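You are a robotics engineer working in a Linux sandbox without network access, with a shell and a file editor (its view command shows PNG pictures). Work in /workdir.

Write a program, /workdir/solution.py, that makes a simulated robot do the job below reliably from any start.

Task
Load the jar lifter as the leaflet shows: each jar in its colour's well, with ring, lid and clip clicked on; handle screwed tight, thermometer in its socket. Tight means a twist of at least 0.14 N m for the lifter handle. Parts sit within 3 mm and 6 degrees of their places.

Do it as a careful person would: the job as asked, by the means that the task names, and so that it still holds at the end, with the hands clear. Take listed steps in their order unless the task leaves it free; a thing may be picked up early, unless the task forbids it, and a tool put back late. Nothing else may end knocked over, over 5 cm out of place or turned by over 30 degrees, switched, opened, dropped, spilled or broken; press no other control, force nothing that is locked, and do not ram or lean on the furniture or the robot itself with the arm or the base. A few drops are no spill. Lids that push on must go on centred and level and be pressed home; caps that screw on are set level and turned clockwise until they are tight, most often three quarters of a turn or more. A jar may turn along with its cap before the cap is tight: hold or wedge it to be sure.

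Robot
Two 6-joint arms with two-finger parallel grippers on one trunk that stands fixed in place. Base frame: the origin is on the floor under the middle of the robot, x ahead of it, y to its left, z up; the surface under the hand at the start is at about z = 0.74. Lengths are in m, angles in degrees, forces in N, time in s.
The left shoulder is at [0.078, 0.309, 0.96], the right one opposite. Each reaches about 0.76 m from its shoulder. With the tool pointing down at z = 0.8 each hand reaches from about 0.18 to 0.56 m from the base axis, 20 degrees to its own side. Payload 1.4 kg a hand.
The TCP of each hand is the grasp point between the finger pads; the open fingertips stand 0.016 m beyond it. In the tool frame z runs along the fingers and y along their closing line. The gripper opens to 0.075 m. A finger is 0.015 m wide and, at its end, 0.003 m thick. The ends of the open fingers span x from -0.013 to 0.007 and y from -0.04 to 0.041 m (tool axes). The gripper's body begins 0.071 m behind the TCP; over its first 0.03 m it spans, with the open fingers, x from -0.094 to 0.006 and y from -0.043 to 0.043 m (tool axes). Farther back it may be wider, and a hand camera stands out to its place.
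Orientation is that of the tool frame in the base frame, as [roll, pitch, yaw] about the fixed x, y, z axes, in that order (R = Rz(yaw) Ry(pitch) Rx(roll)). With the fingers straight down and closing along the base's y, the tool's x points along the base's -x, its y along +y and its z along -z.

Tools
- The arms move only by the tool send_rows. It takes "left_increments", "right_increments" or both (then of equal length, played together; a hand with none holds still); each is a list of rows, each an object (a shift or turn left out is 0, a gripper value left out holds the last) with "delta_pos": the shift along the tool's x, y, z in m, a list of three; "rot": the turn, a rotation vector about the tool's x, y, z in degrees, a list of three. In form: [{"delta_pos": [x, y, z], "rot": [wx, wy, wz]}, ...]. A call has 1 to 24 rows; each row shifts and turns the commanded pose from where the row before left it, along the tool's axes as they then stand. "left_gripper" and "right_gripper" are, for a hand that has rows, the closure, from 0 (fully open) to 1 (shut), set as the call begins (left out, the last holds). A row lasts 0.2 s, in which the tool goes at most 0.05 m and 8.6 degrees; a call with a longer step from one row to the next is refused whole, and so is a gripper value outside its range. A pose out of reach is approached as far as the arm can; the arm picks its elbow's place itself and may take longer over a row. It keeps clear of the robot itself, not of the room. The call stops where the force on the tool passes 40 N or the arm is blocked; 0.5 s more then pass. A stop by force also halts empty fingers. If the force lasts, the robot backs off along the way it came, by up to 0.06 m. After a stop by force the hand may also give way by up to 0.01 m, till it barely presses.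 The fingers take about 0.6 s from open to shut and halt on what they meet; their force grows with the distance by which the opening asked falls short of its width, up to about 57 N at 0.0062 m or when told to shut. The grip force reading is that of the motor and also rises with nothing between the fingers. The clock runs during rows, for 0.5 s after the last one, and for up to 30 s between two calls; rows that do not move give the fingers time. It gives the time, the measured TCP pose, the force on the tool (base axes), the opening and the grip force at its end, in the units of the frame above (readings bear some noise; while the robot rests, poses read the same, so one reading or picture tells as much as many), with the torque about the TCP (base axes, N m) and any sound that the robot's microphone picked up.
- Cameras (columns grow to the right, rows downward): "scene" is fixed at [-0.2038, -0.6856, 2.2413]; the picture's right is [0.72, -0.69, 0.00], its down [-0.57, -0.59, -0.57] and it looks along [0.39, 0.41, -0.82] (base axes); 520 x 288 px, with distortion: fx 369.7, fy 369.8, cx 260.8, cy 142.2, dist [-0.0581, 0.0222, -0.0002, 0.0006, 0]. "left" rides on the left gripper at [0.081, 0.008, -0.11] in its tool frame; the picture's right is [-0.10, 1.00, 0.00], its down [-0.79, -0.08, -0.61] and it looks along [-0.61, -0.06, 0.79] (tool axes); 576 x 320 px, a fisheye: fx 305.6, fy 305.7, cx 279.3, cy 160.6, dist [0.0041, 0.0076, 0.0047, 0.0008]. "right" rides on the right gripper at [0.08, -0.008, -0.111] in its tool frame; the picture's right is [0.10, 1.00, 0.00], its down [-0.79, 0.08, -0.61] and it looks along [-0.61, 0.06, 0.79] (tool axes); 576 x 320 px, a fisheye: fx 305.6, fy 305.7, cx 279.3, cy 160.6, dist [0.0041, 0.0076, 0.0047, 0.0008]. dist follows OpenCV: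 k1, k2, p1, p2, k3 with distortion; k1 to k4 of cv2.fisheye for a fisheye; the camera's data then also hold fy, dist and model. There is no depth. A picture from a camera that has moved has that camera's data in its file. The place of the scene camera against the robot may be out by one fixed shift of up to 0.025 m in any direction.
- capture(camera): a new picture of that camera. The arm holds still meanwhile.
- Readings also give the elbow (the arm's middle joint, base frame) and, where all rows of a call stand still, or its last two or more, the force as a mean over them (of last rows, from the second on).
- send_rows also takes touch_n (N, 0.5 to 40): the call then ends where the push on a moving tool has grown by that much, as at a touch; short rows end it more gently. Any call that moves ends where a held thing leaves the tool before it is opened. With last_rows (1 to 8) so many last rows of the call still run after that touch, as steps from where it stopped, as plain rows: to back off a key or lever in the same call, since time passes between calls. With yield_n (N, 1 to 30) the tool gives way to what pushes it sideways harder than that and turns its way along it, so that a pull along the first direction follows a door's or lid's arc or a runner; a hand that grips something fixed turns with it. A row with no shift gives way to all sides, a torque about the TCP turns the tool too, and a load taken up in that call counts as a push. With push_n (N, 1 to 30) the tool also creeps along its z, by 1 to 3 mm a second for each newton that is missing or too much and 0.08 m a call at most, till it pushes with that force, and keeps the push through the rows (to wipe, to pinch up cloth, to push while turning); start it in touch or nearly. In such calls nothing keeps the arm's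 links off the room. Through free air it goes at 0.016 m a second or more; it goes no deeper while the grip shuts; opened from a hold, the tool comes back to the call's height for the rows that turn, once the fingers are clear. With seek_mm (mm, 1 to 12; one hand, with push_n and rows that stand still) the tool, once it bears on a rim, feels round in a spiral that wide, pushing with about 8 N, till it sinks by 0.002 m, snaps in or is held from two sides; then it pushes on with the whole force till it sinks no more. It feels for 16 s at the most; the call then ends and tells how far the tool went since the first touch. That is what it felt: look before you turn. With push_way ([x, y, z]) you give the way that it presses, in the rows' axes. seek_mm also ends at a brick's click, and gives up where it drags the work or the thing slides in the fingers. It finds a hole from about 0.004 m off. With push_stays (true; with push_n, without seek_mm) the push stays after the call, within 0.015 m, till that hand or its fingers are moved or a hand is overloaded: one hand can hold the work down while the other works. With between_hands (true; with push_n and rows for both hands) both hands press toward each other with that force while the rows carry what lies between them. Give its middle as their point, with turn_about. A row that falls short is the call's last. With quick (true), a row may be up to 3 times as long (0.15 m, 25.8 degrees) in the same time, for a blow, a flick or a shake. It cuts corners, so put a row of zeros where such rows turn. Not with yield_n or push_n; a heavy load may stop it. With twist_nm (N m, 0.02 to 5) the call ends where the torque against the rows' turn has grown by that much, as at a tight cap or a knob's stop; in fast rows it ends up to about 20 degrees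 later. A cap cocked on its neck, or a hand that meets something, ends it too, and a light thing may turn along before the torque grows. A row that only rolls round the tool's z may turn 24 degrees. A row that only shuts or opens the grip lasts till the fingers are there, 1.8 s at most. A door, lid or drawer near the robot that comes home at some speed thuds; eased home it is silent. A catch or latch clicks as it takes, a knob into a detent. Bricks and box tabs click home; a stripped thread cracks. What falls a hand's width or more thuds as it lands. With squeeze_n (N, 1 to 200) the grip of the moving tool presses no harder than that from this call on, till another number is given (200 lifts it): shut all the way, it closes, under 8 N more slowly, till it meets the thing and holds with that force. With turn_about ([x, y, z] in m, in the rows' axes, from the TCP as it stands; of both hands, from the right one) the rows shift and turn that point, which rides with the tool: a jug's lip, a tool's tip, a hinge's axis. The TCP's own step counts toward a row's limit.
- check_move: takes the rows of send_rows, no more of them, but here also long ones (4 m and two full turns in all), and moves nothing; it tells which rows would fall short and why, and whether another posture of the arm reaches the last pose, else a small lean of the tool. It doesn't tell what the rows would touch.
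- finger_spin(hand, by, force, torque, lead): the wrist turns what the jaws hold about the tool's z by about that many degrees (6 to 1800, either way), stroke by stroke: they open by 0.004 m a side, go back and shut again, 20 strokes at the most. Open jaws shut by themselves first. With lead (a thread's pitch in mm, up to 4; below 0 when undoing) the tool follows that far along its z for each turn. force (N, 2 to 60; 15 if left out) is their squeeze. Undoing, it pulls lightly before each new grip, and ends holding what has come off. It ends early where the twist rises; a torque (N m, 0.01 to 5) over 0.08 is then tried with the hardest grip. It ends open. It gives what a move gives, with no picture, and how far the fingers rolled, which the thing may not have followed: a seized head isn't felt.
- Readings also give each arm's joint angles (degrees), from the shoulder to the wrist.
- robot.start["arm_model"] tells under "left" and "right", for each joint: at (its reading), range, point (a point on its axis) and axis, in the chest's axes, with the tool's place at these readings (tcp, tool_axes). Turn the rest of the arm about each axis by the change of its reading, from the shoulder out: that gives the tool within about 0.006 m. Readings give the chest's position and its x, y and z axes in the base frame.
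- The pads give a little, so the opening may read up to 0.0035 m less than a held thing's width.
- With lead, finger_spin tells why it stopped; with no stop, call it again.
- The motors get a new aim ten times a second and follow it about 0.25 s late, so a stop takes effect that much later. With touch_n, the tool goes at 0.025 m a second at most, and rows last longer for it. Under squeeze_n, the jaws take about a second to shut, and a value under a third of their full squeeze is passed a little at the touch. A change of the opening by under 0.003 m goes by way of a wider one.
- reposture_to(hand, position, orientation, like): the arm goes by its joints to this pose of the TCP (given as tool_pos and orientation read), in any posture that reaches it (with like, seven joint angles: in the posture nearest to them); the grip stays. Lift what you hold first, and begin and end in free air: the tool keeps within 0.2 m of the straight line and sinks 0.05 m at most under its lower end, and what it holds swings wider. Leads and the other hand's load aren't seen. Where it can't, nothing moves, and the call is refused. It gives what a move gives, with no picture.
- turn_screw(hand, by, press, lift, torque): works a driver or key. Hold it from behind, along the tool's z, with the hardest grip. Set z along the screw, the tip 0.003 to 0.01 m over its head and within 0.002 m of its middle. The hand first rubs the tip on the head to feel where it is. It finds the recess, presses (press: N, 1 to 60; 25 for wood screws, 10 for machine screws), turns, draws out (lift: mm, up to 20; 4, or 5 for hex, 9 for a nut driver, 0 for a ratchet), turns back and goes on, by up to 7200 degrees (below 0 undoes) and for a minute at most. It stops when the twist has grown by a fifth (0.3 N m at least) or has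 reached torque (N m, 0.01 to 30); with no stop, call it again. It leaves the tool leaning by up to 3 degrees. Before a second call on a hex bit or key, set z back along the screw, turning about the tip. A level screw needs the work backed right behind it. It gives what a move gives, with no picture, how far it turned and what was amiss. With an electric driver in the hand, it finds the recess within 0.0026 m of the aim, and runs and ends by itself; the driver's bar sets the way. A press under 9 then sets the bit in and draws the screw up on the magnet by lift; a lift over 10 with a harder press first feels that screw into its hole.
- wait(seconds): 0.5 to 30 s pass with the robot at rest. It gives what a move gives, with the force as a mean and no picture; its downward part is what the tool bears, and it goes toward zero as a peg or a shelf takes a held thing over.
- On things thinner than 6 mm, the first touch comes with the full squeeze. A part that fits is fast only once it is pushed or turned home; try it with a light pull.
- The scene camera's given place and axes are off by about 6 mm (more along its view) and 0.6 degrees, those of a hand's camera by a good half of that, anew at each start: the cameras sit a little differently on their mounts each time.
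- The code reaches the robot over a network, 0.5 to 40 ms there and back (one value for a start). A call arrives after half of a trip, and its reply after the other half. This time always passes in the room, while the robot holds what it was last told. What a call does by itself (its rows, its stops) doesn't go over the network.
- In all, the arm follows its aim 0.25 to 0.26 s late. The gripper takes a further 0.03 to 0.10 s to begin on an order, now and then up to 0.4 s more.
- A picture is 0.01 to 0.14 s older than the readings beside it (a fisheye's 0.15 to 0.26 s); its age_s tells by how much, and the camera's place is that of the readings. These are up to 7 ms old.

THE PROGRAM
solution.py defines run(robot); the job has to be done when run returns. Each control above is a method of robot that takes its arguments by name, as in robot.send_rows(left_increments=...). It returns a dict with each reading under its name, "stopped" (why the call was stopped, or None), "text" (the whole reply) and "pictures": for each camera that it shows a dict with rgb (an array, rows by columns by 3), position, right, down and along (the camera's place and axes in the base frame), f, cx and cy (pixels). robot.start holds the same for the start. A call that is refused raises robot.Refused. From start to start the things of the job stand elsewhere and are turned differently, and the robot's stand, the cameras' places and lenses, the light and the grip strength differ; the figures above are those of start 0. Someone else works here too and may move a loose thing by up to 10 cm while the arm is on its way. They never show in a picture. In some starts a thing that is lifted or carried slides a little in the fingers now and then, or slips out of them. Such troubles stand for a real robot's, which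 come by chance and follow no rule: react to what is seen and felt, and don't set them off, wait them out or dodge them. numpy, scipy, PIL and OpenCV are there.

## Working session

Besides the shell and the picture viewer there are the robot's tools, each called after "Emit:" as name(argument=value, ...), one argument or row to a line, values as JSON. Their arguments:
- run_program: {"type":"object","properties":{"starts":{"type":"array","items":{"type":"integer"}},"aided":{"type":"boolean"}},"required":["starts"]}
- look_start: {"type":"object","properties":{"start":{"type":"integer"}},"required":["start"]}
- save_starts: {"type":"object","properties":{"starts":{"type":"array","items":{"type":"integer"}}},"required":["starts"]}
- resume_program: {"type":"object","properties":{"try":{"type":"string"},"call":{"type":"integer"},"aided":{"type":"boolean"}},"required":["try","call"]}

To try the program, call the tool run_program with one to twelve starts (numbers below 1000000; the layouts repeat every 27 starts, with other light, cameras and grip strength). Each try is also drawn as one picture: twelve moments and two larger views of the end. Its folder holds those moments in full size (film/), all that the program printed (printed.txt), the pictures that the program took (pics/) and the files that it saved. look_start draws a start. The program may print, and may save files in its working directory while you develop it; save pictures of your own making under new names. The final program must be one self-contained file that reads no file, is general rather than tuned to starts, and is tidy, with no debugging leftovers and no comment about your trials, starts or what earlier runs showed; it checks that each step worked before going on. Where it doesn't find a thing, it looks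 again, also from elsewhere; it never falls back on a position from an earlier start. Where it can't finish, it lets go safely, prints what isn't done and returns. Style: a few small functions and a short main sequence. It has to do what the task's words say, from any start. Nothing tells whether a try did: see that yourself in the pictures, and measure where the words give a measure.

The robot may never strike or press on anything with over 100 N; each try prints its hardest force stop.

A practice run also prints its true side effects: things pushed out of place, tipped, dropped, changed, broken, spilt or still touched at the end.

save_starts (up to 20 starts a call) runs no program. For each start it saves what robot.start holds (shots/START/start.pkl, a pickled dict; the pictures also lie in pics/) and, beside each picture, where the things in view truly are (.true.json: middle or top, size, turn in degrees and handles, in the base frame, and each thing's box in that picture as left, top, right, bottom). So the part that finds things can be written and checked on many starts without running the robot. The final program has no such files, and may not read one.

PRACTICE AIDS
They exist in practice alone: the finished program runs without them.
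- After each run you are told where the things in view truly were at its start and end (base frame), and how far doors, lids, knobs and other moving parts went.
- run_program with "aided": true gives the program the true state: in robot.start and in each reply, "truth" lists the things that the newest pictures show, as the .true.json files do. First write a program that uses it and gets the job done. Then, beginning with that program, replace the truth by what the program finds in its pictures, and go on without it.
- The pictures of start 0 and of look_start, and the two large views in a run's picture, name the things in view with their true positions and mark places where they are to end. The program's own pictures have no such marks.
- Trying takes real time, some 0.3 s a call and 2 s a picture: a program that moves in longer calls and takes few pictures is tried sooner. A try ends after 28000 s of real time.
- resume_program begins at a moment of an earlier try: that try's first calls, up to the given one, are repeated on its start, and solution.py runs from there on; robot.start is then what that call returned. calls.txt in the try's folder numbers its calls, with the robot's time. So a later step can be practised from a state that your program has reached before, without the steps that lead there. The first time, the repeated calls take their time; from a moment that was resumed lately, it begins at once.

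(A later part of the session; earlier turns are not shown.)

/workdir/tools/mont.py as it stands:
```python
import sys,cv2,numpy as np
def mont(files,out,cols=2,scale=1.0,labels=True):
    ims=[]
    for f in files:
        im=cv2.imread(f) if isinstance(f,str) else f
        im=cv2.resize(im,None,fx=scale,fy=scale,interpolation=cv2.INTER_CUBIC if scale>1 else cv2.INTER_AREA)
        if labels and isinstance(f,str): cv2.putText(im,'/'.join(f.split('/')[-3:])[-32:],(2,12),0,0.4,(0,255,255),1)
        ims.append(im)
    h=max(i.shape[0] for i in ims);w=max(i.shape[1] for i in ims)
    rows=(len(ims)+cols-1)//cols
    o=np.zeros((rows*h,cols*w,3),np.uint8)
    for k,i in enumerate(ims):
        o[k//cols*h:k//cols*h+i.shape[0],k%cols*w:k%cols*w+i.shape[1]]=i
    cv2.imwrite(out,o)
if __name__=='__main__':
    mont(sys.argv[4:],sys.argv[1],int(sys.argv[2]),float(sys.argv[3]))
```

View /workdir/view/a.png

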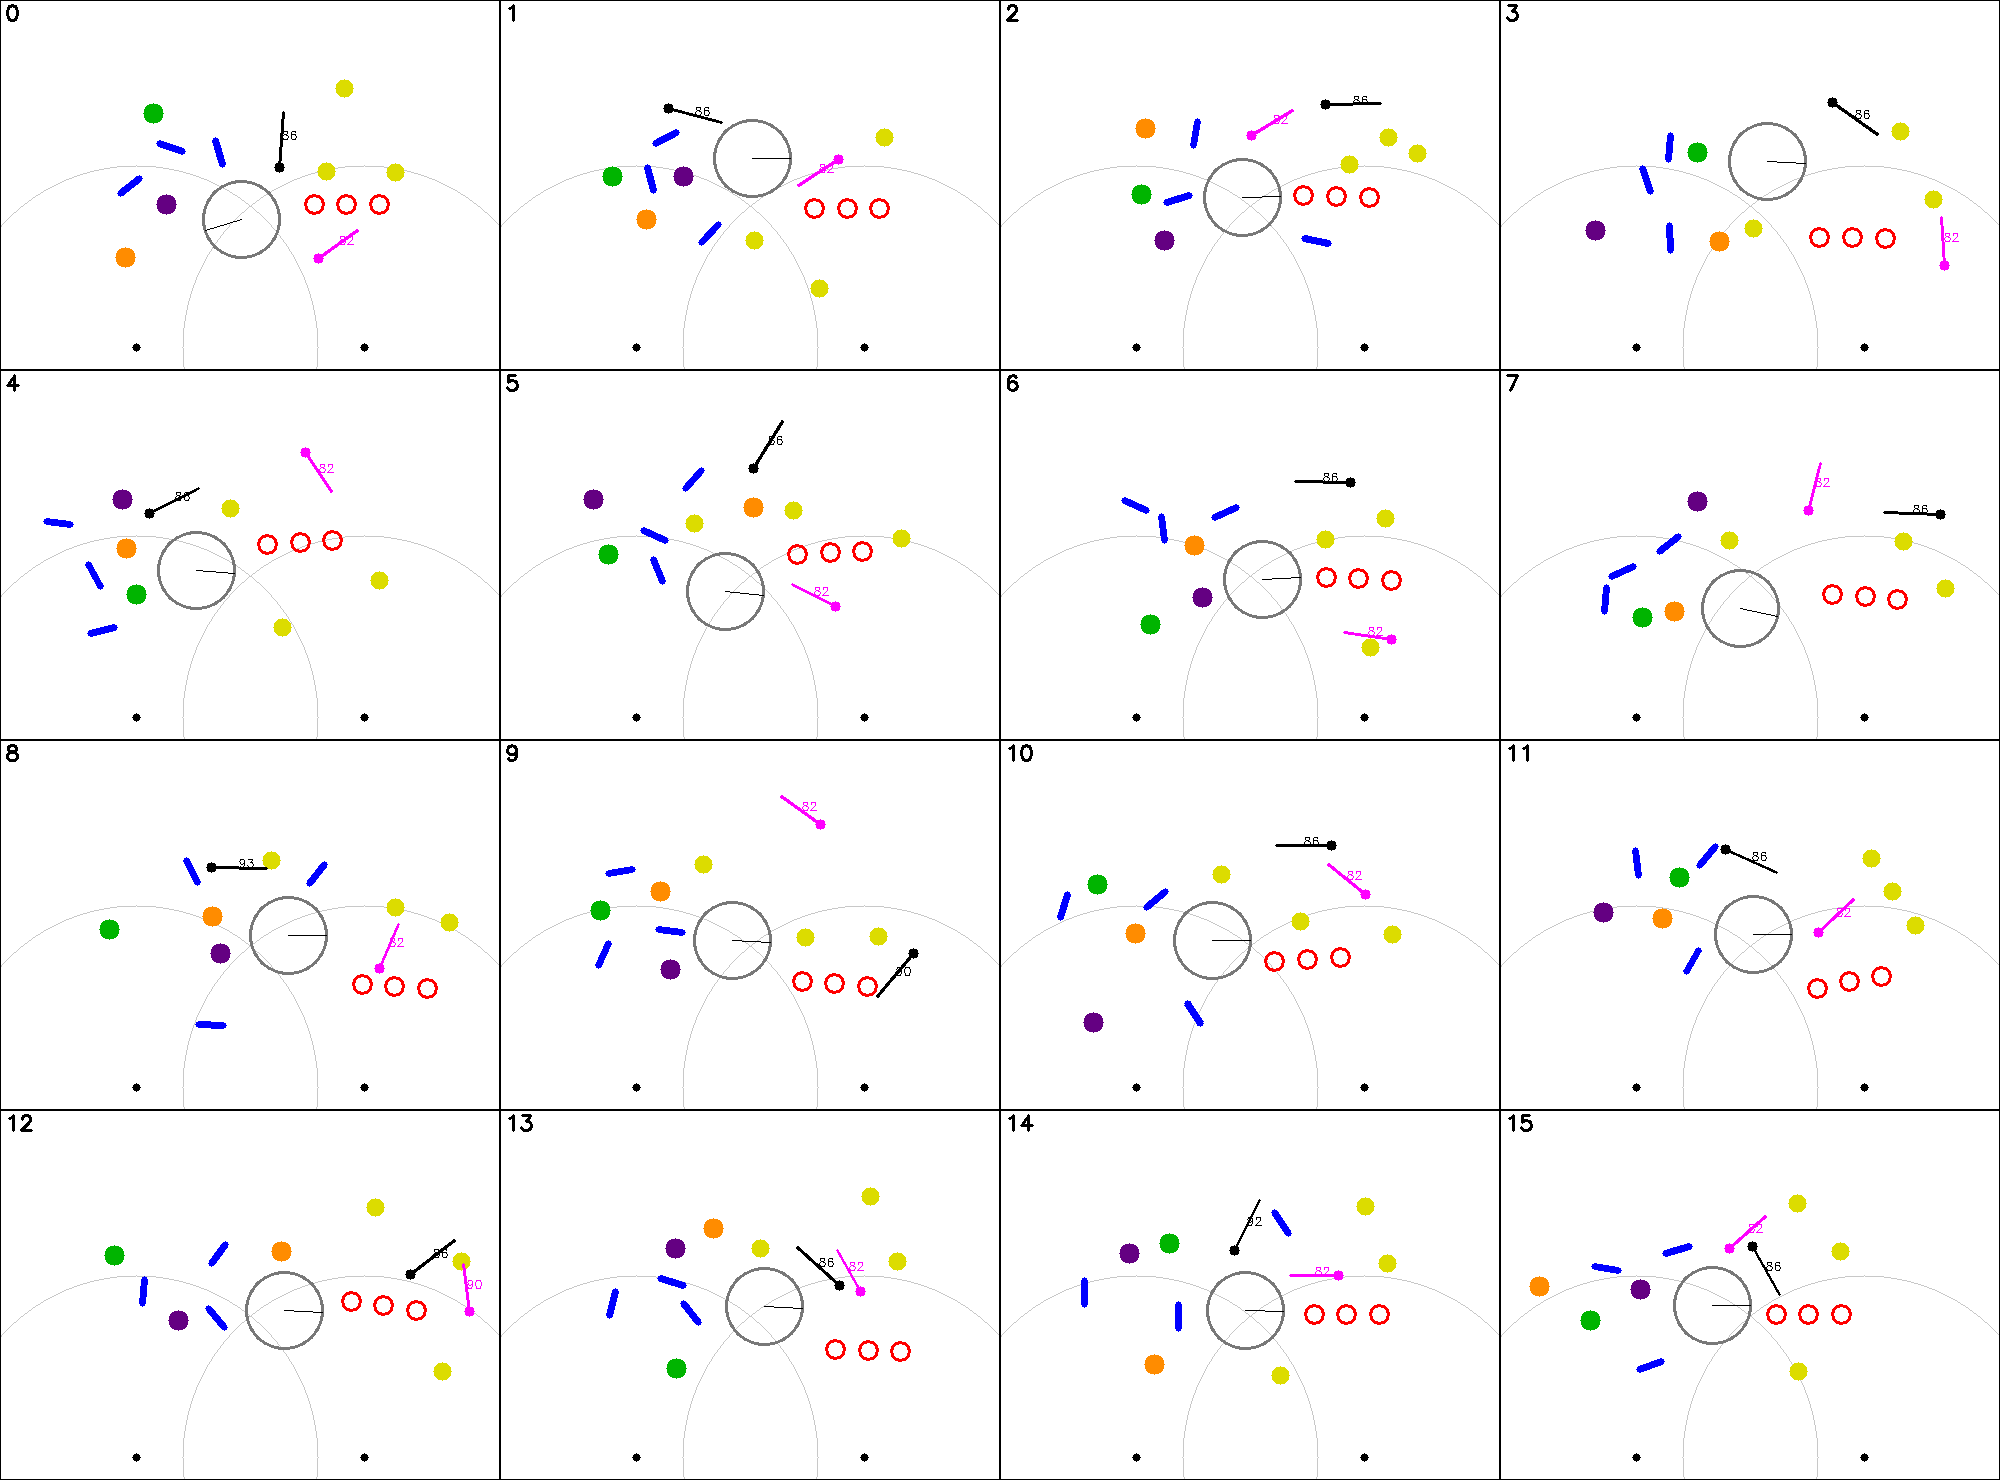

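View /workdir/view/b.png

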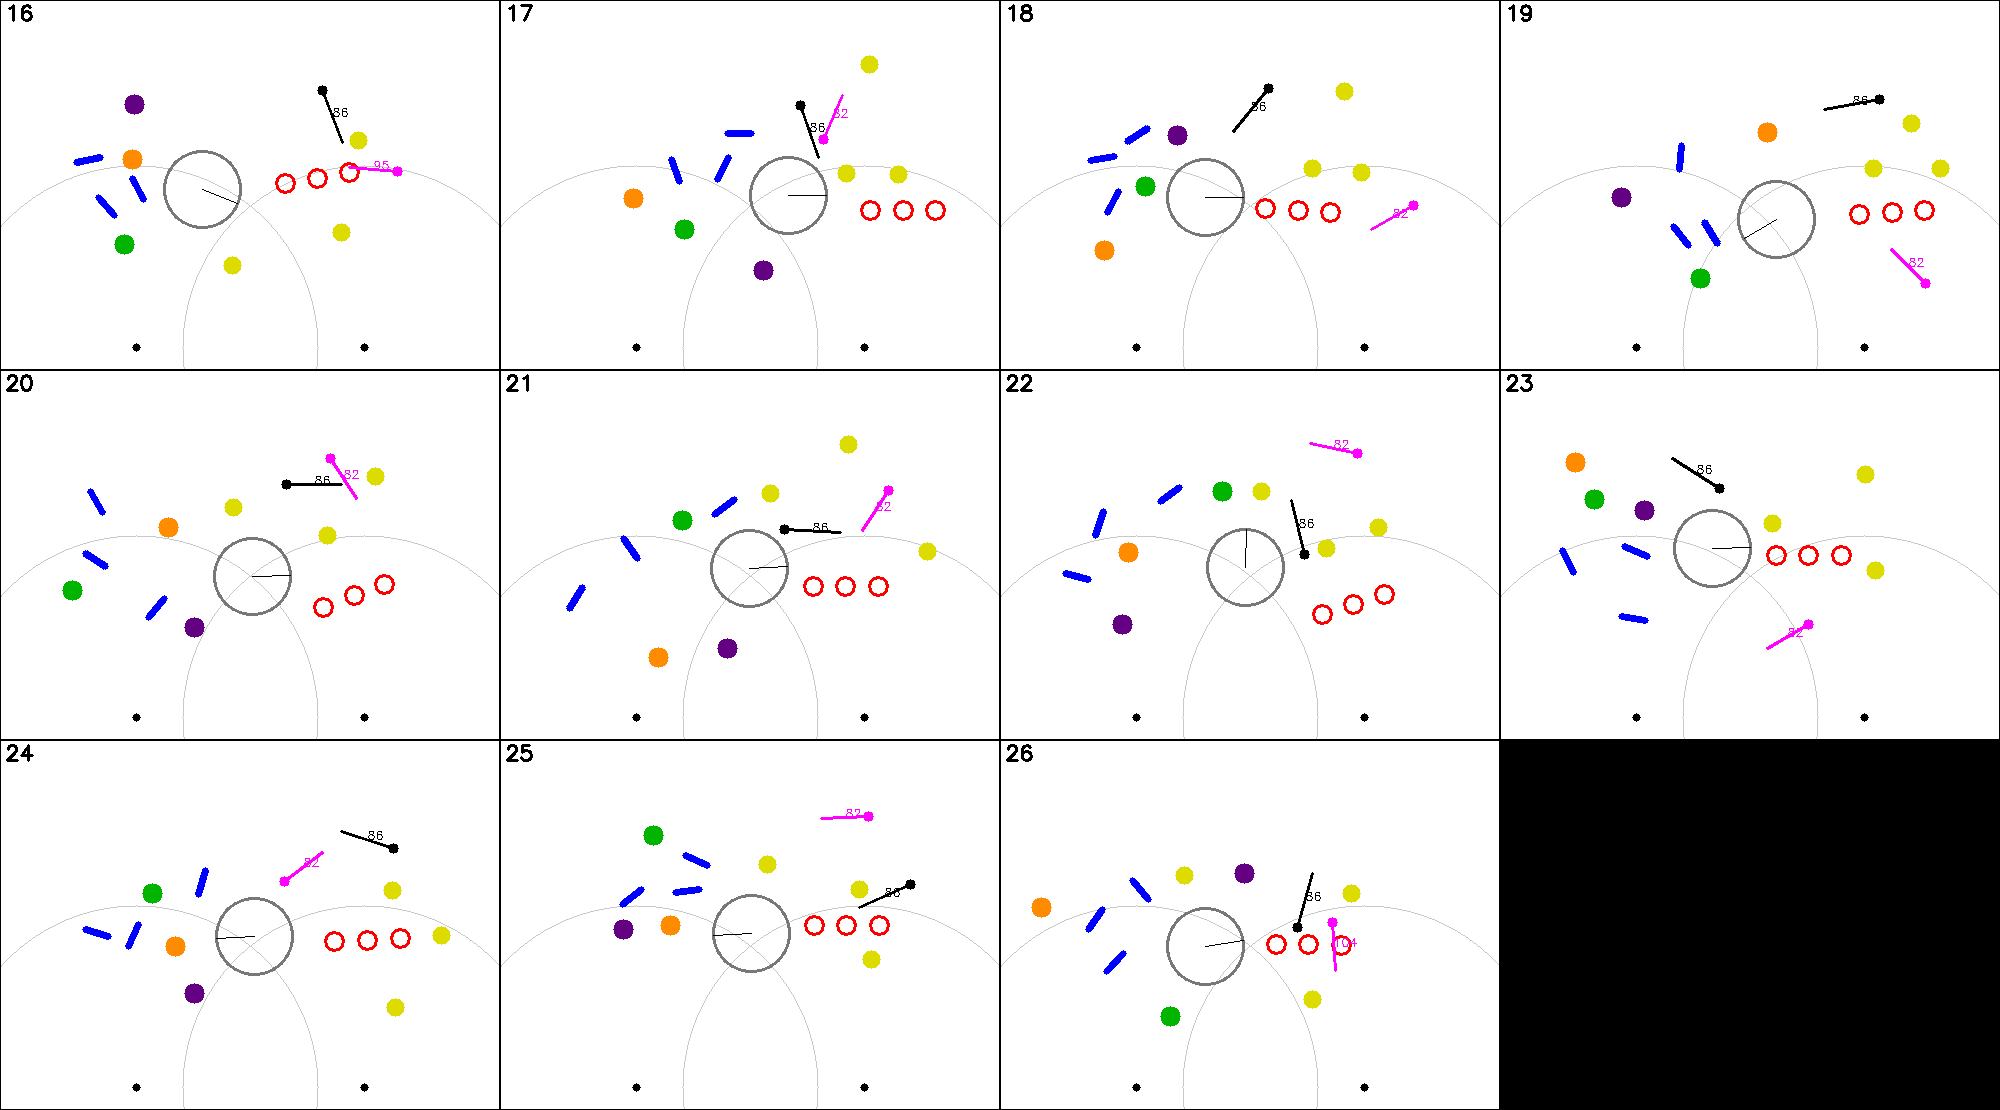

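```bash
cd /workdir; python3 -c "
import pickle,numpy as np
from scipy.spatial.transform import Rotation as Ro
np.set_printoptions(precision=4,suppress=True,linewidth=200)
for s in [0,1,5,28]:
  d=pickle.load(open(f'shots/{s}/start.pkl','rb'))
  print(s,d['chest position'])
  for h in ['left','right']:
    m=d['arm_model'][h]
    P=np.array(m['point']);A=np.array(m['axis']);t=np.array(m['tcp']);R=np.array(m['tool_axes']).T
    ref=[0,0,0,90,90,90,0]
    for i in range(7):
        if i==2: continue
        r=Ro.from_rotvec(A[i]*np.radians(ref[i]-m['at'][i])).as_matrix();p=P[i].copy()
        P[i+1:]=(P[i+1:]-p)@r.T+p;A[i+1:]=A[i+1:]@r.T;t=r@(t-p)+p;R=r@R
    print(h,P[[0,1,3,4,5,6]].ravel(),t); 
    if s==0: print(A,R)
    c=d['pictures'][h];Rt=Ro.from_euler('xyz',d[h+'_orientation'],degrees=True).as_matrix()
    print('  cam',Rt.T@(c['position']-d[h+'_tool_pos']),Rt.T@c['right'],Rt.T@c['along'],c['f'],c['cx'],c['cy'],c['dist'],c['rgb'].shape)
"; python3 -c "
import pickle,numpy as np
for s in range(40):
  d=pickle.load(open(f'/workdir/shots/{s}/start.pkl','rb'))
  print(s,[(c['f'],c['model'],c['rgb'].shape[:2]) for c in d['pictures'].values()],d['pictures']['scene']['position'],d['left_tool_pos'],d['right_tool_pos'])
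" | head -14; python3 tools/mont.py view/a.png 3 1.1 shots/{1,2,3,4,5,6}/pics/000_{left,right}.png
```

```text
0 [0.0, 0.0001, 0.96]
left [ 0.06    0.3    -0.0409  0.08    0.3     0.      0.08    0.3     0.264   0.325   0.3     0.324   0.3645  0.3     0.25    0.3251  0.3     0.2147] [0.2811 0.3    0.0837]
[[ 0.      0.     -1.    ]
 [ 0.0001  1.      0.    ]
 [ 0.      0.      0.    ]
 [ 0.0001  1.     -0.    ]
 [ 0.0001  1.     -0.    ]
 [ 1.     -0.0001  0.0001]
 [-0.     -0.      1.    ]] [[-1.      0.0001  0.    ]
 [ 0.      1.      0.    ]
 [-0.      0.     -1.    ]]
  cam [ 0.0813  0.0086 -0.1103] [-0.0971  0.9954 -0.0004] [-0.6085 -0.0591  0.7914] 305.6 279.3 160.6 [0.0041 0.0076 0.0047 0.0008] (320, 576, 3)
right [ 0.06   -0.3    -0.0409  0.08   -0.3     0.      0.08   -0.3     0.264   0.325  -0.3     0.324   0.3645 -0.3     0.2501  0.325  -0.3     0.2147] [ 0.281  -0.3001  0.0837]
[[ 0.      0.      1.    ]
 [ 0.0001  1.      0.    ]
 [ 0.      0.      0.    ]
 [ 0.0001  1.     -0.    ]
 [ 0.0001  1.     -0.    ]
 [-1.      0.0001 -0.0001]
 [ 0.0001 -0.0001 -1.    ]] [[-1.      0.      0.0001]
 [-0.      1.     -0.0001]
 [-0.0001 -0.0001 -1.    ]]
  cam [ 0.0797 -0.0077 -0.1108] [0.0985 0.9952 0.0006] [-0.6084  0.0596  0.7914] 305.6 279.3 160.6 [0.0041 0.0076 0.0047 0.0008] (320, 576, 3)
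1 [-0.0001, 0.0, 0.9601]
left [ 0.06    0.3    -0.0409  0.08    0.3     0.      0.08    0.3     0.264   0.325   0.3     0.324   0.3645  0.3     0.2501  0.325   0.3     0.2147] [0.281  0.3    0.0837]
  cam [ 0.0801  0.0075 -0.111 ] [-0.0977  0.9952 -0.0002] [-0.6093 -0.0597  0.7907] 305.6 279.3 160.6 [0.0041 0.0076 0.0047 0.0008] (320, 576, 3)
right [ 0.06   -0.3    -0.0409  0.08   -0.3     0.      0.08   -0.2999  0.264   0.325  -0.3     0.324   0.3645 -0.3     0.25    0.325  -0.3     0.2147] [ 0.281  -0.3     0.0837]
  cam [ 0.0805 -0.0081 -0.1107] [ 0.0969  0.9954 -0.0003] [-0.6091  0.0596  0.7909] 305.6 279.3 160.6 [0.0041 0.0076 0.0047 0.0008] (320, 576, 3)
5 [-0.0, 0.0, 0.9599]
left [ 0.06    0.3    -0.0409  0.08    0.3     0.      0.08    0.3     0.264   0.325   0.2999  0.324   0.3645  0.3     0.25    0.325   0.3     0.2147] [0.2811 0.3    0.0837]
  cam [ 0.081   0.0081 -0.111 ] [-0.0966  0.9953 -0.0003] [-0.6097 -0.0589  0.7904] 305.6 279.3 160.6 [0.0041 0.0076 0.0047 0.0008] (320, 576, 3)
right [ 0.06   -0.3    -0.0409  0.08   -0.3    -0.      0.08   -0.3     0.264   0.325  -0.3     0.324   0.3645 -0.3     0.25    0.3249 -0.3     0.2147] [ 0.281  -0.3     0.0837]
  cam [ 0.0806 -0.0075 -0.1107] [ 0.0972  0.9952 -0.001 ] [-0.609   0.0604  0.7908] 305.6 279.3 160.6 [0.0041 0.0076 0.0047 0.0008] (320, 576, 3)
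28 [-0.0001, -0.0001, 0.9601]
left [ 0.06    0.3    -0.0409  0.08    0.3     0.      0.08    0.3     0.264   0.325   0.3     0.324   0.3644  0.3     0.25    0.325   0.3     0.2147] [0.2811 0.3    0.0837]
  cam [ 0.081   0.0082 -0.1108] [-0.0963  0.9953 -0.0008] [-0.6075 -0.058   0.7922] 305.6 279.3 160.6 [0.0041 0.0076 0.0047 0.0008] (320, 576, 3)
right [ 0.06   -0.3    -0.0409  0.08   -0.2999  0.      0.08   -0.3     0.264   0.325  -0.3     0.324   0.3645 -0.3     0.25    0.325  -0.3     0.2147] [ 0.281  -0.3001  0.0836]
  cam [ 0.0806 -0.0077 -0.1105] [ 0.0986  0.9951 -0.001 ] [-0.6069  0.0609  0.7926] 305.6 279.3 160.6 [0.0041 0.0076 0.0047 0.0008] (320, 576, 3)
0 [(369.7, 'radial', (288, 520)), (305.6, 'fisheye', (320, 576)), (305.6, 'fisheye', (320, 576))] [-0.2038 -0.6856  2.2413] [0.2848, 0.4296, 0.9886] [0.3274, -0.2198, 0.9605]
1 [(242.5, 'radial', (288, 520)), (305.6, 'fisheye', (320, 576)), (305.6, 'fisheye', (320, 576))] [0.2006 0.4894 1.6382] [0.2863, 0.4258, 0.9569] [0.2319, -0.495, 0.985]
2 [(369.7, 'radial', (288, 520)), (305.6, 'fisheye', (320, 576)), (305.6, 'fisheye', (320, 576))] [ 0.2486 -0.9969  1.699 ] [0.2982, 0.4048, 0.9953] [0.3008, -0.2506, 1.0201]
3 [(268.6, 'radial', (288, 520)), (305.6, 'fisheye', (320, 576)), (305.6, 'fisheye', (320, 576))] [ 0.1247 -0.6972  1.5242] [0.3235, 0.0878, 0.9609] [0.2731, -0.1914, 1.0197]
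4 [(369.7, 'radial', (288, 520)), (305.6, 'fisheye', (320, 576)), (305.6, 'fisheye', (320, 576))] [-0.3733 -0.9739  1.9946] [0.2431, 0.4859, 1.0038] [0.3152, -0.107, 0.9861]
5 [(337.4, 'radial', (288, 520)), (305.6, 'fisheye', (320, 576)), (305.6, 'fisheye', (320, 576))] [0.0588 0.3524 1.6718] [0.2658, 0.4551, 0.96] [0.2586, -0.4677, 0.9613]
6 [(369.7, 'radial', (288, 520)), (305.6, 'fisheye', (320, 576)), (305.6, 'fisheye', (320, 576))] [ 0.14   -1.0839  1.5538] [0.2949, 0.4065, 0.9576] [0.3155, -0.2361, 0.9594]
7 [(369.7, 'radial', (288, 520)), (305.6, 'fisheye', (320, 576)), (305.6, 'fisheye', (320, 576))] [-0.1577 -1.7955  2.1874] [0.2947, 0.4147, 0.9845] [0.3167, -0.2351, 1.0132]
8 [(335.3, 'radial', (288, 520)), (305.6, 'fisheye', (320, 576)), (305.6, 'fisheye', (320, 576))] [0.0943 0.6193 1.9297] [0.3076, 0.3826, 0.9597] [0.2967, -0.2601, 1.0023]
9 [(369.7, 'radial', (288, 520)), (305.6, 'fisheye', (320, 576)), (305.6, 'fisheye', (320, 576))] [0.0113 0.5381 1.917 ] [0.3569, 0.1737, 0.9608] [0.2941, -0.158, 1.0149]
10 [(234.0, 'radial', (288, 520)), (305.6, 'fisheye', (320, 576)), (305.6, 'fisheye', (320, 576))] [0.1994 0.5332 1.6679] [0.2484, 0.481, 0.9577] [0.2752, -0.4448, 1.0214]
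11 [(243.1, 'radial', (288, 520)), (305.6, 'fisheye', (320, 576)), (305.6, 'fisheye', (320, 576))] [0.3372 0.4959 1.6414] [0.303, 0.3926, 0.9568] [0.2816, -0.2767, 0.9591]
12 [(369.7, 'radial', (288, 520)), (305.6, 'fisheye', (320, 576)), (305.6, 'fisheye', (320, 576))] [-0.2721  0.9705  2.1025] [0.3138, 0.3547, 0.9576] [0.2556, -0.3744, 1.0306]
13 [(305.6, 'radial', (288, 520)), (305.6, 'fisheye', (320, 576)), (305.6, 'fisheye', (320, 576))] [0.0697 0.3383 1.6852] [0.287, 0.4232, 0.9573] [0.2313, -0.4967, 1.0242]
```

View /workdir/view/a.png

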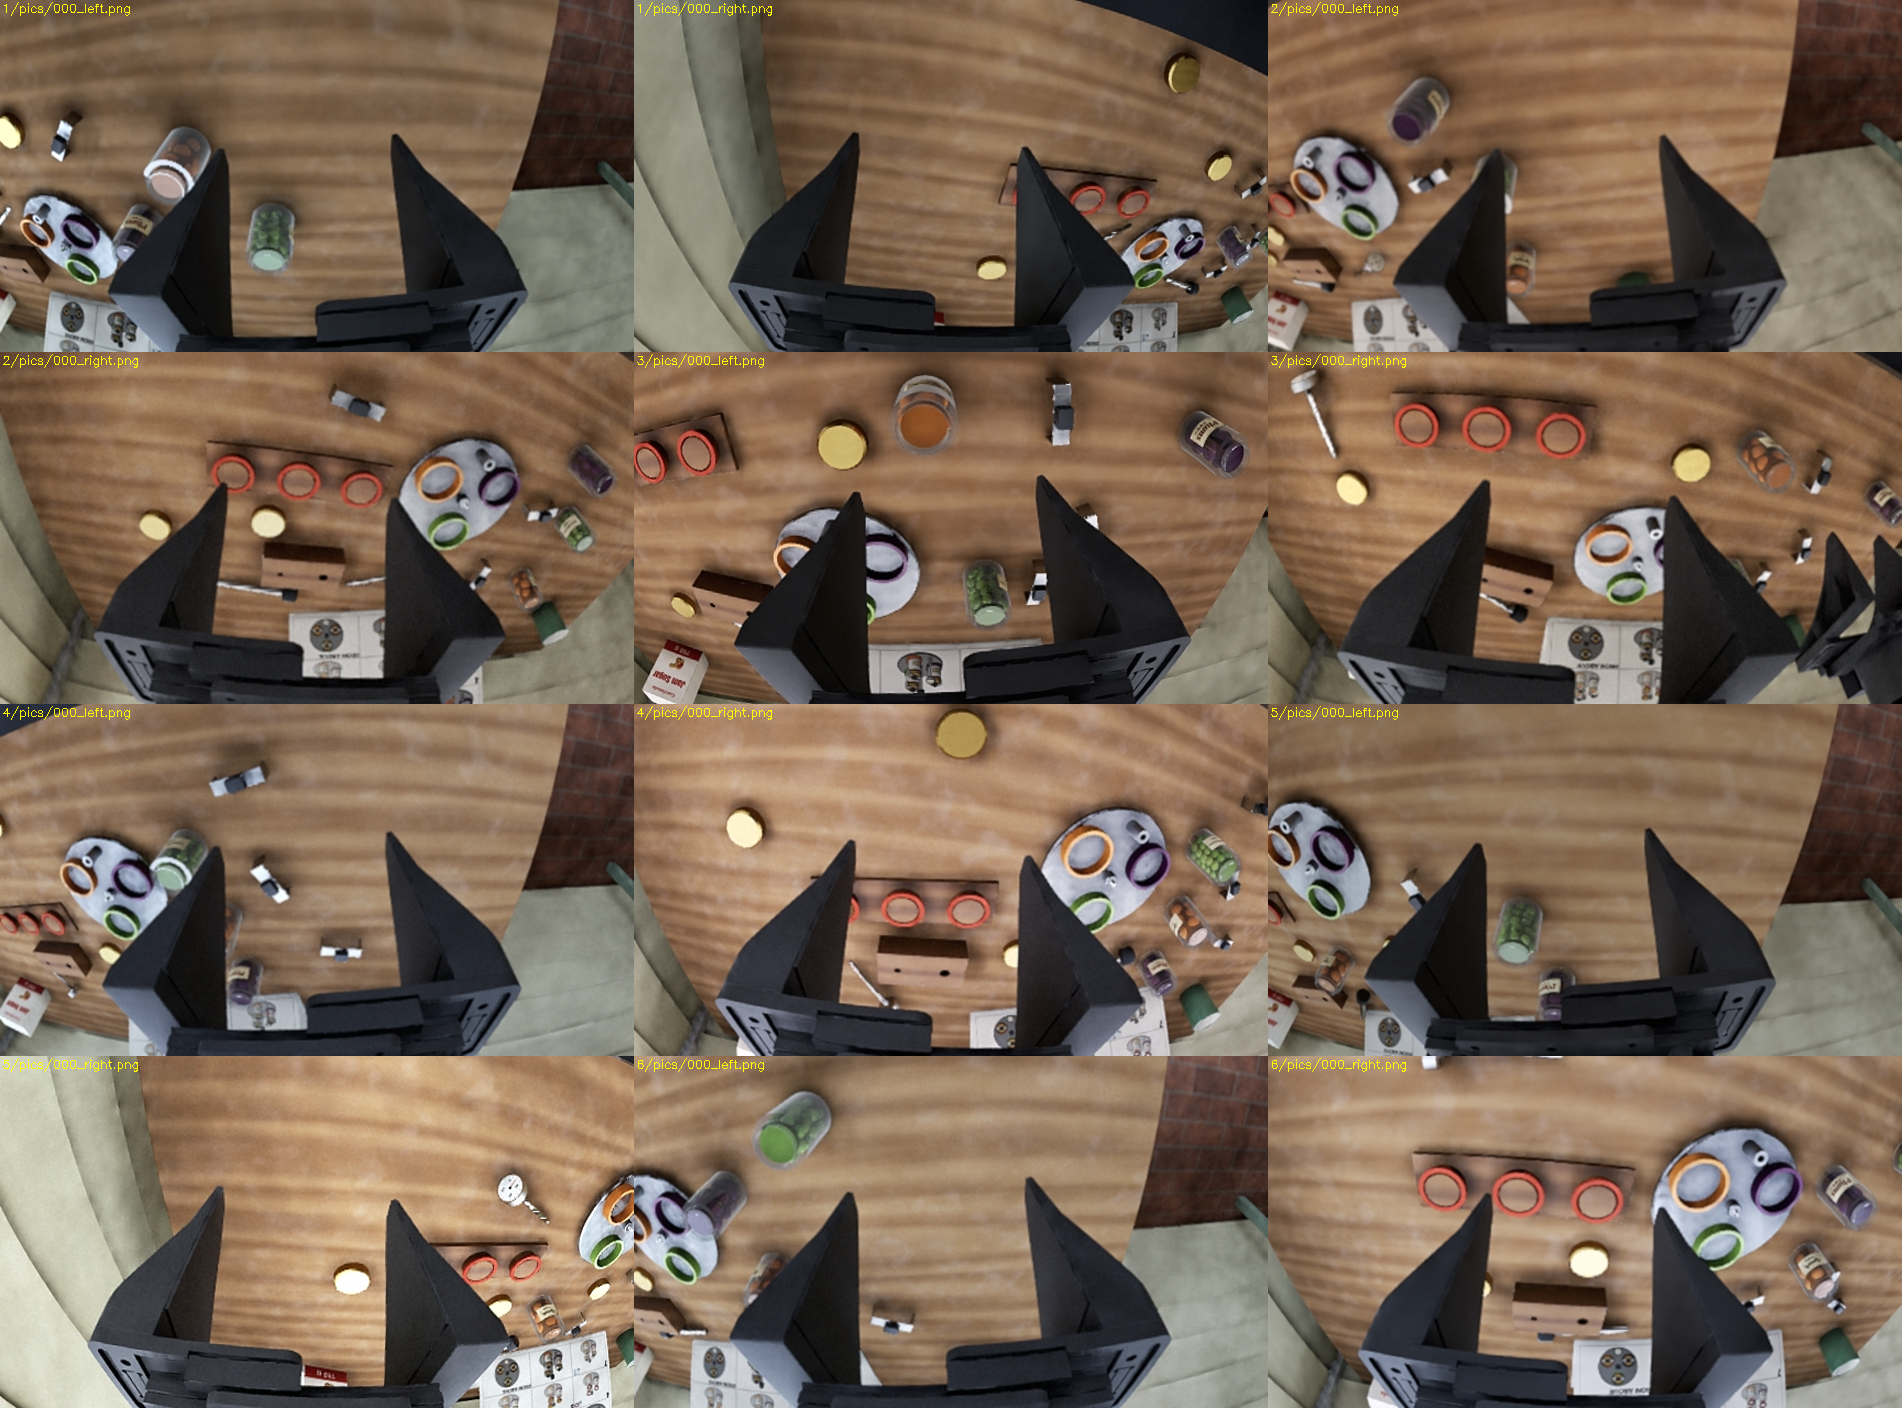

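```bash
cd /workdir; mkdir -p exp; cat > exp/base.py <<'E'
import numpy as np, cv2, pickle, os, time
from scipy.spatial.transform import Rotation as Ro
np.set_printoptions(precision=4, suppress=True, linewidth=200)
SH={'left':np.array([0.06,0.3,0.96]),'right':np.array([0.06,-0.3,0.96])}
def rv(v): return Ro.from_rotvec(v).as_matrix()
def Rz(a): return rv([0,0,np.radians(a)])
def Ry(a): return rv([0,np.radians(a),0])
def Rx(a): return rv([np.radians(a),0,0])
DOWN=np.diag([-1.,1,-1])
def ori(yaw,tilt=0,roll=0): return Rz(yaw)@Ry(-tilt)@DOWN@Rz(roll)
def azim(h,p): return np.degrees(np.arctan2(p[1]-SH[h][1],p[0]-SH[h][0]))
class Bot:
    def __init__(s,robot):
        s.r=robot; s.last=robot.start; s.cmd={h:s.pose(h) for h in SH}; s.n=0; s.log=[]
    def pose(s,h):
        return np.array(s.last[h+'_tool_pos']),Ro.from_euler('xyz',s.last[h+'_orientation'],degrees=True).as_matrix()
    def rows(s,h,p,R,step=0.04,rstep=8):
        p0,R0=s.cmd[h]; w=Ro.from_matrix(R0.T@R).as_rotvec()
        n=int(max(1,np.ceil(np.linalg.norm(p-p0)/step),np.ceil(np.degrees(np.linalg.norm(w))/rstep)))
        return [{'delta_pos':((R0@rv(w*i/n)).T@(p-p0)/n).tolist(),'rot':np.degrees(w/n).tolist()} for i in range(n)]
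    def move(s,h,p=None,R=None,grip=None,step=0.04,rstep=8,still=0,quiet=False,**kw):
        p=s.cmd[h][0] if p is None else np.array(p,float); R=s.cmd[h][1] if R is None else R
        rows=s.rows(h,p,R,step,rstep)+[{}]*still
        if grip is not None: kw[h+'_gripper']=grip
        for i in range(0,len(rows),24):
            s.last=s.r.send_rows(**{h+'_increments':rows[i:i+24]},**kw)
            if s.last['stopped']: break
        s.cmd[h]=(p,R)
        if not quiet: s.show(h)
        return s.last
    def show(s,h,tag=''):
        p,R=s.pose(h);c,Rc=s.cmd[h];L=s.last
        print(tag,'t%.1f'%L['time'],h[0],p,'err',np.round((p-c)*1000,1),np.round(np.degrees(Ro.from_matrix(R@Rc.T).as_rotvec()),1),'F',L[h+'_force'],'T',L[h+'_torque'],'op',L[h+'_opening'],L[h+'_finger_force'],L['stopped'] or '',L.get('sound',''))
    def snap(s,c,tag=''):
        o=s.r.capture(camera=c); d=dict(o); d['last']={k:v for k,v in s.last.items() if k!='pictures'}; d['cam']=c; d['cmd']=dict(s.cmd); d['tag']=tag
        pickle.dump(d,open('snap%03d.pkl'%s.n,'wb')); s.n+=1
        return o
def truth(st,name): return [t for t in st['truth'] if name in t['name']]
E
cat > exp/e1.py <<'E'
def run(robot):
    b=Bot(robot)
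    print(robot.start.keys()); print(str(robot.start['truth'])[:500])
    o=b.move('right',[0.3,-0.3,1.0],ori(0)); print(o['text']); print(o.keys(), o['pictures'].keys())
    for p,yaw,t in [([0.55,0.12,1.0],0,25),([0.6,0.1,1.0],-5,45),([0.62,0.0,1.0],-15,50),([0.62,0.0,0.92],-15,50),([0.65,0.12,0.92],0,50)]:
        b.move('left',p,ori(yaw,t)); o=b.snap('left')
    print(o['text']); print(o.keys())
    b.move('left',[0.3,0.3,1.0],ori(0))
    for p,yaw,t in [([0.42,0.05,0.9],40,0),([0.41,0.04,0.82],40,0),([0.44,-0.25,0.86],0,0),([0.44,-0.25,0.80],0,25),([0.35,-0.23,0.82],0,0),([0.53,-0.2,0.81],0,20),([0.58,-0.08,0.83],20,25)]:
        b.move('right',p,ori(yaw,t)); o=b.snap('right')
    b.move('right',[0.3,-0.3,1.0],ori(0))
    for p,yaw,t in [([0.30,0.33,0.87],0,0),([0.30,0.33,0.87],0,-30),([0.44,0.22,0.87],-10,20),([0.49,0.32,0.88],20,0),([0.49,0.32,0.82],36,10)]:
        b.move('left',p,ori(yaw,t)); o=b.snap('left')
    print(robot.check_move(left_increments=[{'delta_pos':[-0.3,0,-0.1]}]))
    b.move('left',[0.3,0.3,1.0],ori(0))
    b.snap('scene')
E
cat exp/base.py exp/e1.py > solution.py
```

```text
(no output)
```

Emit:
run_program(
  starts=[0],
  aided=true,
)

```text
start 0: the program ran to its end; ended at 34 s after 40 calls; force stops 0; side effects: none; picture: runs/004_start0/film.png
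truly, at the start (base frame, m): jar lifter middle [0.397, 0.023, 0.761], turned 108.0 degrees; bottled plum jar middle [0.435, 0.221, 0.781], turned -18.0 degrees; rubber ring middle [0.435, -0.169, 0.762], turned -90.0 degrees; bottling lid middle [0.523, -0.2, 0.747], turned 44.0 degrees; bottled apricot jar middle [0.297, 0.327, 0.781], turned 28.0 degrees; rubber ring middle [0.435, -0.255, 0.762], turned -90.0 degrees; bottling lid middle [0.741, -0.249, 0.747], turned 124.0 degrees; bottled gooseberry jar middle [0.674, 0.255, 0.781], turned -72.0 degrees; rubber ring middle [0.435, -0.341, 0.762], turned -90.0 degrees; bottling lid middle [0.52, -0.384, 0.747], turned 87.0 degrees; bottling thermometer middle [0.33, -0.232, 0.752], turned -145.0 degrees; spring clip middle [0.572, 0.081, 0.759], turned 16.0 degrees; spring clip middle [0.484, 0.316, 0.759], turned 126.0 degrees; spring clip middle [0.585, 0.207, 0.759], turned -108.0 degrees; lifter handle middle [0.606, -0.083, 0.752], turned -94.0 degrees; ring board middle [0.435, -0.255, 0.752], turned -90.0 degrees
truly, at the end (base frame, m): jar lifter middle [0.397, 0.023, 0.761], turned 108.0 degrees; bottled plum jar middle [0.435, 0.221, 0.781], turned -18.0 degrees; rubber ring middle [0.435, -0.169, 0.762], turned -90.0 degrees; bottling lid middle [0.523, -0.2, 0.747], turned 44.0 degrees; bottled apricot jar middle [0.297, 0.327, 0.781], turned 28.0 degrees; rubber ring middle [0.435, -0.255, 0.762], turned -90.0 degrees; bottling lid middle [0.741, -0.249, 0.747], turned 124.0 degrees; bottled gooseberry jar middle [0.674, 0.255, 0.781], turned -72.0 degrees; rubber ring middle [0.435, -0.341, 0.762], turned -90.0 degrees; bottling lid middle [0.52, -0.384, 0.747], turned 87.0 degrees; bottling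 thermometer middle [0.33, -0.232, 0.752], turned -145.0 degrees; spring clip middle [0.572, 0.081, 0.759], turned 16.0 degrees; spring clip middle [0.484, 0.316, 0.759], turned 126.0 degrees; spring clip middle [0.585, 0.207, 0.759], turned -108.0 degrees; lifter handle middle [0.606, -0.083, 0.752], turned -94.0 degrees; ring board middle [0.435, -0.255, 0.752], turned -90.0 degrees
last pose from here)", 'truth': [{'name': 'jar lifter', 'centre': [0.397, 0.023, 0.761], 'size': [0.2, 0.2, 0.042], 'yaw': 108.0, 'tilt': 0, 'foot_top_z': [0.74, 0.782]}, {'name': 'bottled plum jar', 'centre': [0.435, 0.221, 0.781], 'size': [0.056, 0.056, 0.083], 'yaw': -18.0, 'tilt': 0, 'foot_top_z': [0.74, 0.823]}, {'name': 'rubber ring', 'centre': [0.435, -0.169, 0.762], 'size': [0.056, 0.056, 0.004], 'yaw': -90.0, 'tilt': 0, 'foot_top_z': [0.76, 0.764]}, {'name': 'bottling lid', 'centre': [0.523, -0.2, 0.747], 'size': [0.053, 0.053, 0.015], 'yaw': 44.0, 'tilt': 0, 'foot_top_z': [0.74, 0.755]}, {'name': 'bottled apricot jar', 'centre': [0.297, 0.327, 0.781], 'size': [0.056, 0.056, 0.083], 'yaw': 28.0, 'tilt': 0, 'foot_top_z': [0.74, 0.823]}, {'name': 'rubber ring', 'centre': [0.435, -0.255, 0.762], 'size': [0.056, 0.056, 0.004], 'yaw': -90.0, 'tilt': 0, 'foot_top_z': [0.76, 0.764]}, {'name': 'bottling lid', 'centre': [0.741, -0.249, 0.747], 'size': [0.053, 0.053, 0.015], 'yaw': 124.0, 'tilt': 0, 'foot_top_z': [0.74, 0.755]}, {'name': 'bottled gooseberry jar', 'centre': [0.674, 0.255, 0.781], 'size': [0.056, 0.056, 0.083], 'yaw': -72.0, 'tilt': 0, 'foot_top_z': [0.74, 0.823]}, {'name': 'rubber ring', 'centre': [0.435, -0.341, 0.762], 'size': [0.056, 0.056, 0.004], 'yaw': -90.0, 'tilt': 0, 'foot_top_z': [0.76, 0.764]}, {'name': 'bottling lid', 'centre': [0.52, -0.384, 0.747], 'size': [0.053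, 0.053, 0.015], 'yaw': 87.0, 'tilt': 0, 'foot_top_z': [0.74, 0.755]}, {'name': 'bottling thermometer', 'centre': [0.33, -0.232, 0.752], 'size': [0.038, 0.038, 0.126], 'yaw': -145.0, 'tilt': 82, 'foot_top_z': [0.721, 0.782]}, {'name': 'spring clip', 'centre': [0.572, 0.081, 0.759], 'size': [0.064, 0.018, 0.038], 'yaw': 16.0, 'tilt': 0, 'foot_top_z': [0.74, 0.778]}, {'name': 'spring clip', 'centre': [0.484, 0.316, 0.759], 'size': [0.064, 0.018, 0.038], 'yaw': 126.0, 'tilt': 0, 'foot_top_z': [0.74, 0.778]}, {'name': 'spring clip', 'centre': [0.585, 0.207, 0.759], 'size': [0.064, 0.018, 0.038], 'yaw': -108.0, 'tilt': 0, 'foot_top_z': [0.74, 0.778]}, {'name': 'lifter handle', 'centre': [0.606, -0.083, 0.752], 'size': [0.032, 0.032, 0.146], 'yaw': -94.0, 'tilt': 86, 'foot_top_z': [0.725, 0.78]}, {'name': 'stoneware cup', 'centre': [0.774, 0.485, 0.786], 'size': [0.112, 0.076, 0.092], 'yaw': 60.0, 'tilt': 0, 'foot_top_z': [0.74, 0.832]}], 'pictures': {}}
 t34.2 l [0.2978 0.3103 0.9991] err [-2.2 10.3 -0.9] [0.4 0.7 0.8] F [0.1, 0.3, -0.3] T [0.04, -0.02, 0.01] op 0.075 0.2
```

```bash
cd /workdir; R=runs/004_start0; ls $R $R/pics | head -80 | tr '\n' ' '; cut -c1-420 $R/printed.txt; head -5 $R/calls.txt | cut -c1-200
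```

```text
runs/004_start0: calls.txt film film.png pics printed.txt snap000.pkl snap001.pkl snap002.pkl snap003.pkl snap004.pkl snap005.pkl snap006.pkl snap007.pkl snap008.pkl snap009.pkl snap010.pkl snap011.pkl snap012.pkl snap013.pkl snap014.pkl snap015.pkl snap016.pkl snap017.pkl solution.py  runs/004_start0/pics: 000_left.json 000_left.png 000_right.json 000_right.png 000_scene.json 000_scene.png 003_left.json 003_left.png 006_left.json 006_left.png 008_left.json 008_left.png 010_left.json 010_left.png 012_left.json 012_left.png 016_right.json 016_right.png 018_right.json 018_right.png 021_right.json 021_right.png 023_right.json 023_right.png 025_right.json 025_right.png 027_right.json 027_right.png 030_right.json 030_right.png 033_left.json 033_left.png 036_left.json 036_left.png 038_left.json 038_left.png 040_left.json 040_left.png 042_left.json 042_left.png 046_scene.json 046_scene.png dict_keys(['stopped', 'text', 'time', 'left_tool_pos', 'left_orientation', 'left_force', 'left_torque', 'left_opening', 'left_finger_force', 'left_joint angles', 'left_elbow', 'right_tool_pos', 'right_orientation', 'right_force', 'right_torque', 'right_opening', 'right_finger_force', 'right_joint angles', 'right_elbow', 'chest position', 'chest axes', 'truth', 'pictures', 'arm_model'])
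[{'name': 'jar lifter', 'centre': [0.397, 0.023, 0.761], 'size': [0.2, 0.2, 0.042], 'yaw': 108.0, 'tilt': 0, 'foot_top_z': [0.74, 0.782]}, {'name': 'bottled plum jar', 'centre': [0.435, 0.221, 0.781], 'size': [0.056, 0.056, 0.083], 'yaw': -18.0, 'tilt': 0, 'foot_top_z': [0.74, 0.823]}, {'name': 'rubber ring', 'centre': [0.435, -0.169, 0.762], 'size': [0.056, 0.056, 0.004], 'yaw': -90.0, 'tilt': 0, 'foot_top_z': [0.76
 t1.1 r [ 0.3016 -0.2983  0.9958] err [ 1.6  1.7 -4.2] [ 0.2  0.8 -0.2] F [0.5, 1.4, 0.2] T [-0.03, -0.01, -0.02] op 0.075 0.1  
time: 1.1
left_tool_pos: [0.2849, 0.4295, 0.9886]
left_orientation: [179.4, -0.1, -179.9]
left_force: [-0.2, -0.3, -0.8]
left_torque: [-0.01, -0.04, -0.01]
left_opening: 0.075
left_finger_force: 0.1
left_joint angles: [-25.4, 5.6, 0.0, 96.7, 77.5, 90.6, -25.4]
left_elbow: [0.1019, 0.3201, 1.223]
right_tool_pos: [0.3016, -0.2983, 0.9958]
right_orientation: [179.8, -0.8, 179.8]
right_force: [0.5, 1.4, 0.2]
right_torque: [-0.03, -0.01, -0.02]
right_opening: 0.075
right_finger_force: 0.1
right_joint angles: [0.2, 3.7, 0.0, 97.3, 79.8, 89.8, 0.4]
right_elbow: [0.0971, -0.2999, 1.223]
right joints allow a turn about the tool's z of: [120.0, -120.0]
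chest position: [0.0, 0.0001, 0.96]
chest axes: [[1.0, 0.0, 0.0], [0.0, 1.0, 0.0], [0.0, 0.0, 1.0]]
dict_keys(['stopped', 'text', 'time', 'left_tool_pos', 'left_orientation', 'left_force', 'left_torque', 'left_opening', 'left_finger_force', 'left_joint angles', 'left_elbow', 'right_tool_pos', 'right_orientation', 'right_force', 'right_torque', 'right_opening', 'right_finger_force', 'right_joint angles', 'right_elbow', "right joints allow a turn about the tool's z of", 'chest position', 'chest axes', 'truth', 'pictu
 t4.1 l [0.5407 0.1278 0.9959] err [-9.3  7.8 -4.1] [-0.1  1.3 -0.2] F [-0.5, 1.1, -0.1] T [0.0, -0.01, -0.01] op 0.075 0.1  
 t5.3 l [0.5957 0.1062 0.9954] err [-4.3  6.2 -4.6] [-0.4  1.3  0.1] F [1.4, -1.1, 0.8] T [-0.04, 0.03, 0.02] op 0.075 0.0  
 t6.4 l [0.6174 0.0049 1.0019] err [-2.6  4.9  1.9] [-0.6 -0.4  0.4] F [-4.1, 2.3, -1.5] T [0.0, -0.04, -0.01] op 0.075 0.0  
 t7.3 l [0.6159 0.0051 0.9083] err [ -4.1   5.1 -11.7] [0.3 1.2 0.3] F [5.1, -2.6, -0.8] T [0.02, 0.06, 0.01] op 0.075 0.1  
 t8.6 l [0.6447 0.119  0.9065] err [ -5.3  -1.  -13.5] [ 0.2  1.8 -1. ] F [-0.8, 0.2, -0.1] T [-0.04, 0.01, -0.01] op 0.075 0.0  
taken
dict_keys(['stopped', 'text', 'taken', 'truth', 'pictures'])
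 t11.3 l [0.2976 0.3063 1.0009] err [-2.4  6.3  0.9] [ 0.3  0.7 -0.1] F [1.1, 0.2, 0.9] T [-0.01, -0.02, 0.03] op 0.075 0.1  
 t13.6 r [ 0.399  -0.0113  0.9186] err [-21.  -61.3  18.6] [ 0.8 -0.4 -7.3] F [-2.5, -3.0, -1.0] T [0.0, -0.05, -0.04] op 0.075 0.0  
 t14.8 r [ 0.3879 -0.0192  0.8285] err [-22.1 -59.2   8.5] [-0.3  0.8 -7.3] F [2.2, 1.9, -0.2] T [-0.05, 0.01, -0.01] op 0.075 0.1  
 t16.9 r [ 0.3865 -0.3106  0.8723] err [-53.5 -60.6  12.3] [-0.3  0.1 -7.2] F [2.2, 0.2, -0.6] T [-0.02, 0.01, -0.05] op 0.075 0.1  
 t18.2 r [ 0.3851 -0.3105  0.8138] err [-54.9 -60.5  13.8] [ 0.3  0.5 -6.7] F [2.3, 0.6, 0.5] T [0.05, 0.03, 0.05] op 0.075 0.0  
 t19.5 r [ 0.2961 -0.2832  0.8341] err [-53.9 -53.2  14.1] [-0.  -0.5 -6.8] F [-1.1, -0.3, 0.2] T [0.0, -0.04, 0.04] op 0.075 0.0  
 t21.0 r [ 0.4746 -0.274   0.8252] err [-55.4 -74.   15.2] [ 0.5 -0.  -6.7] F [-2.8, -0.8, 0.7] T [0.03, 0.0, 0.02] op 0.075 0.0  
 t22.3 r [ 0.5442 -0.1586  0.8504] err [-35.8 -78.6  20.4] [ 0.3 -0.6 -7.5] F [-2.7, -1.1, 0.4] T [-0.02, -0.01, -0.03] op 0.075 0.1  
 t24.9 r [ 0.2401 -0.3419  1.011 ] err [-59.9 -41.9  11. ] [ 0.1 -0.4 -7. ] F [0.4, 0.3, -0.4] T [-0.04, -0.01, 0.0] op 0.075 0.2  
 t26.2 l [0.2973 0.3357 0.8756] err [-2.7  5.7  5.6] [0.3 0.1 0.1] F [1.2, -1.2, 1.3] T [0.05, 0.0, 0.02] op 0.075 0.1  
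 t27.7 l [0.2954 0.3361 0.8719] err [-4.6  6.1  1.9] [-0.4 -0.1  0.1] F [-2.9, 0.8, -0.3] T [-0.04, -0.04, 0.01] op 0.075 0.1  
 t29.7 l [0.4331 0.227  0.8673] err [-6.9  7.  -2.7] [-0.1  1.3 -0.1] F [3.0, -0.5, -0.1] T [0.01, 0.03, -0.01] op 0.075 0.1  
 t31.2 l [0.4845 0.3246 0.8813] err [-5.5  4.6  1.3] [ 0.1  0.  -0.6] F [-4.1, -0.3, -0.9] T [-0.01, -0.06, 0.02] op 0.075 0.0  
 t32.3 l [0.4819 0.3246 0.8141] err [-8.1  4.6 -5.9] [-0.6  1.3 -0.3] F [2.8, 1.3, -0.3] T [-0.04, 0.03, -0.04] op 0.075 0.0  
{'stopped': None, 'text': "left hand would fall short: row 1 (row 1: the arm can't take that pose from this posture; short by 0.208 m and 0.0 degrees; no clear posture reaches the last pose from here)", 'left hand would fall short': "row 1 (row 1: the arm can't take that pose from this posture; short by 0.208 m and 0.0 degrees; no clear posture reaches the last pose from here)", 'truth': [{'name': 'jar lifter', 'cent
 t34.2 l [0.2978 0.3103 0.9991] err [-2.2 10.3 -0.9] [0.4 0.7 0.8] F [0.1, 0.3, -0.3] T [0.04, -0.02, 0.01] op 0.075 0.2  
1 1.1 s send_rows
2 4.1 s send_rows
3 4.1 s capture
4 5.3 s send_rows
5 5.3 s capture
```

```bash
cd /workdir; R=runs/004_start0; python3 -c "
import sys; sys.path.insert(0,'tools')
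from mont import mont
import cv2
ims=[cv2.imread('$R/pics/%03d_left.png'%i)[::-1,::-1] for i in (6,8,10,12)]
mont(ims,'view/a.png',2,1.7)
"
```

```text
(no output)
```

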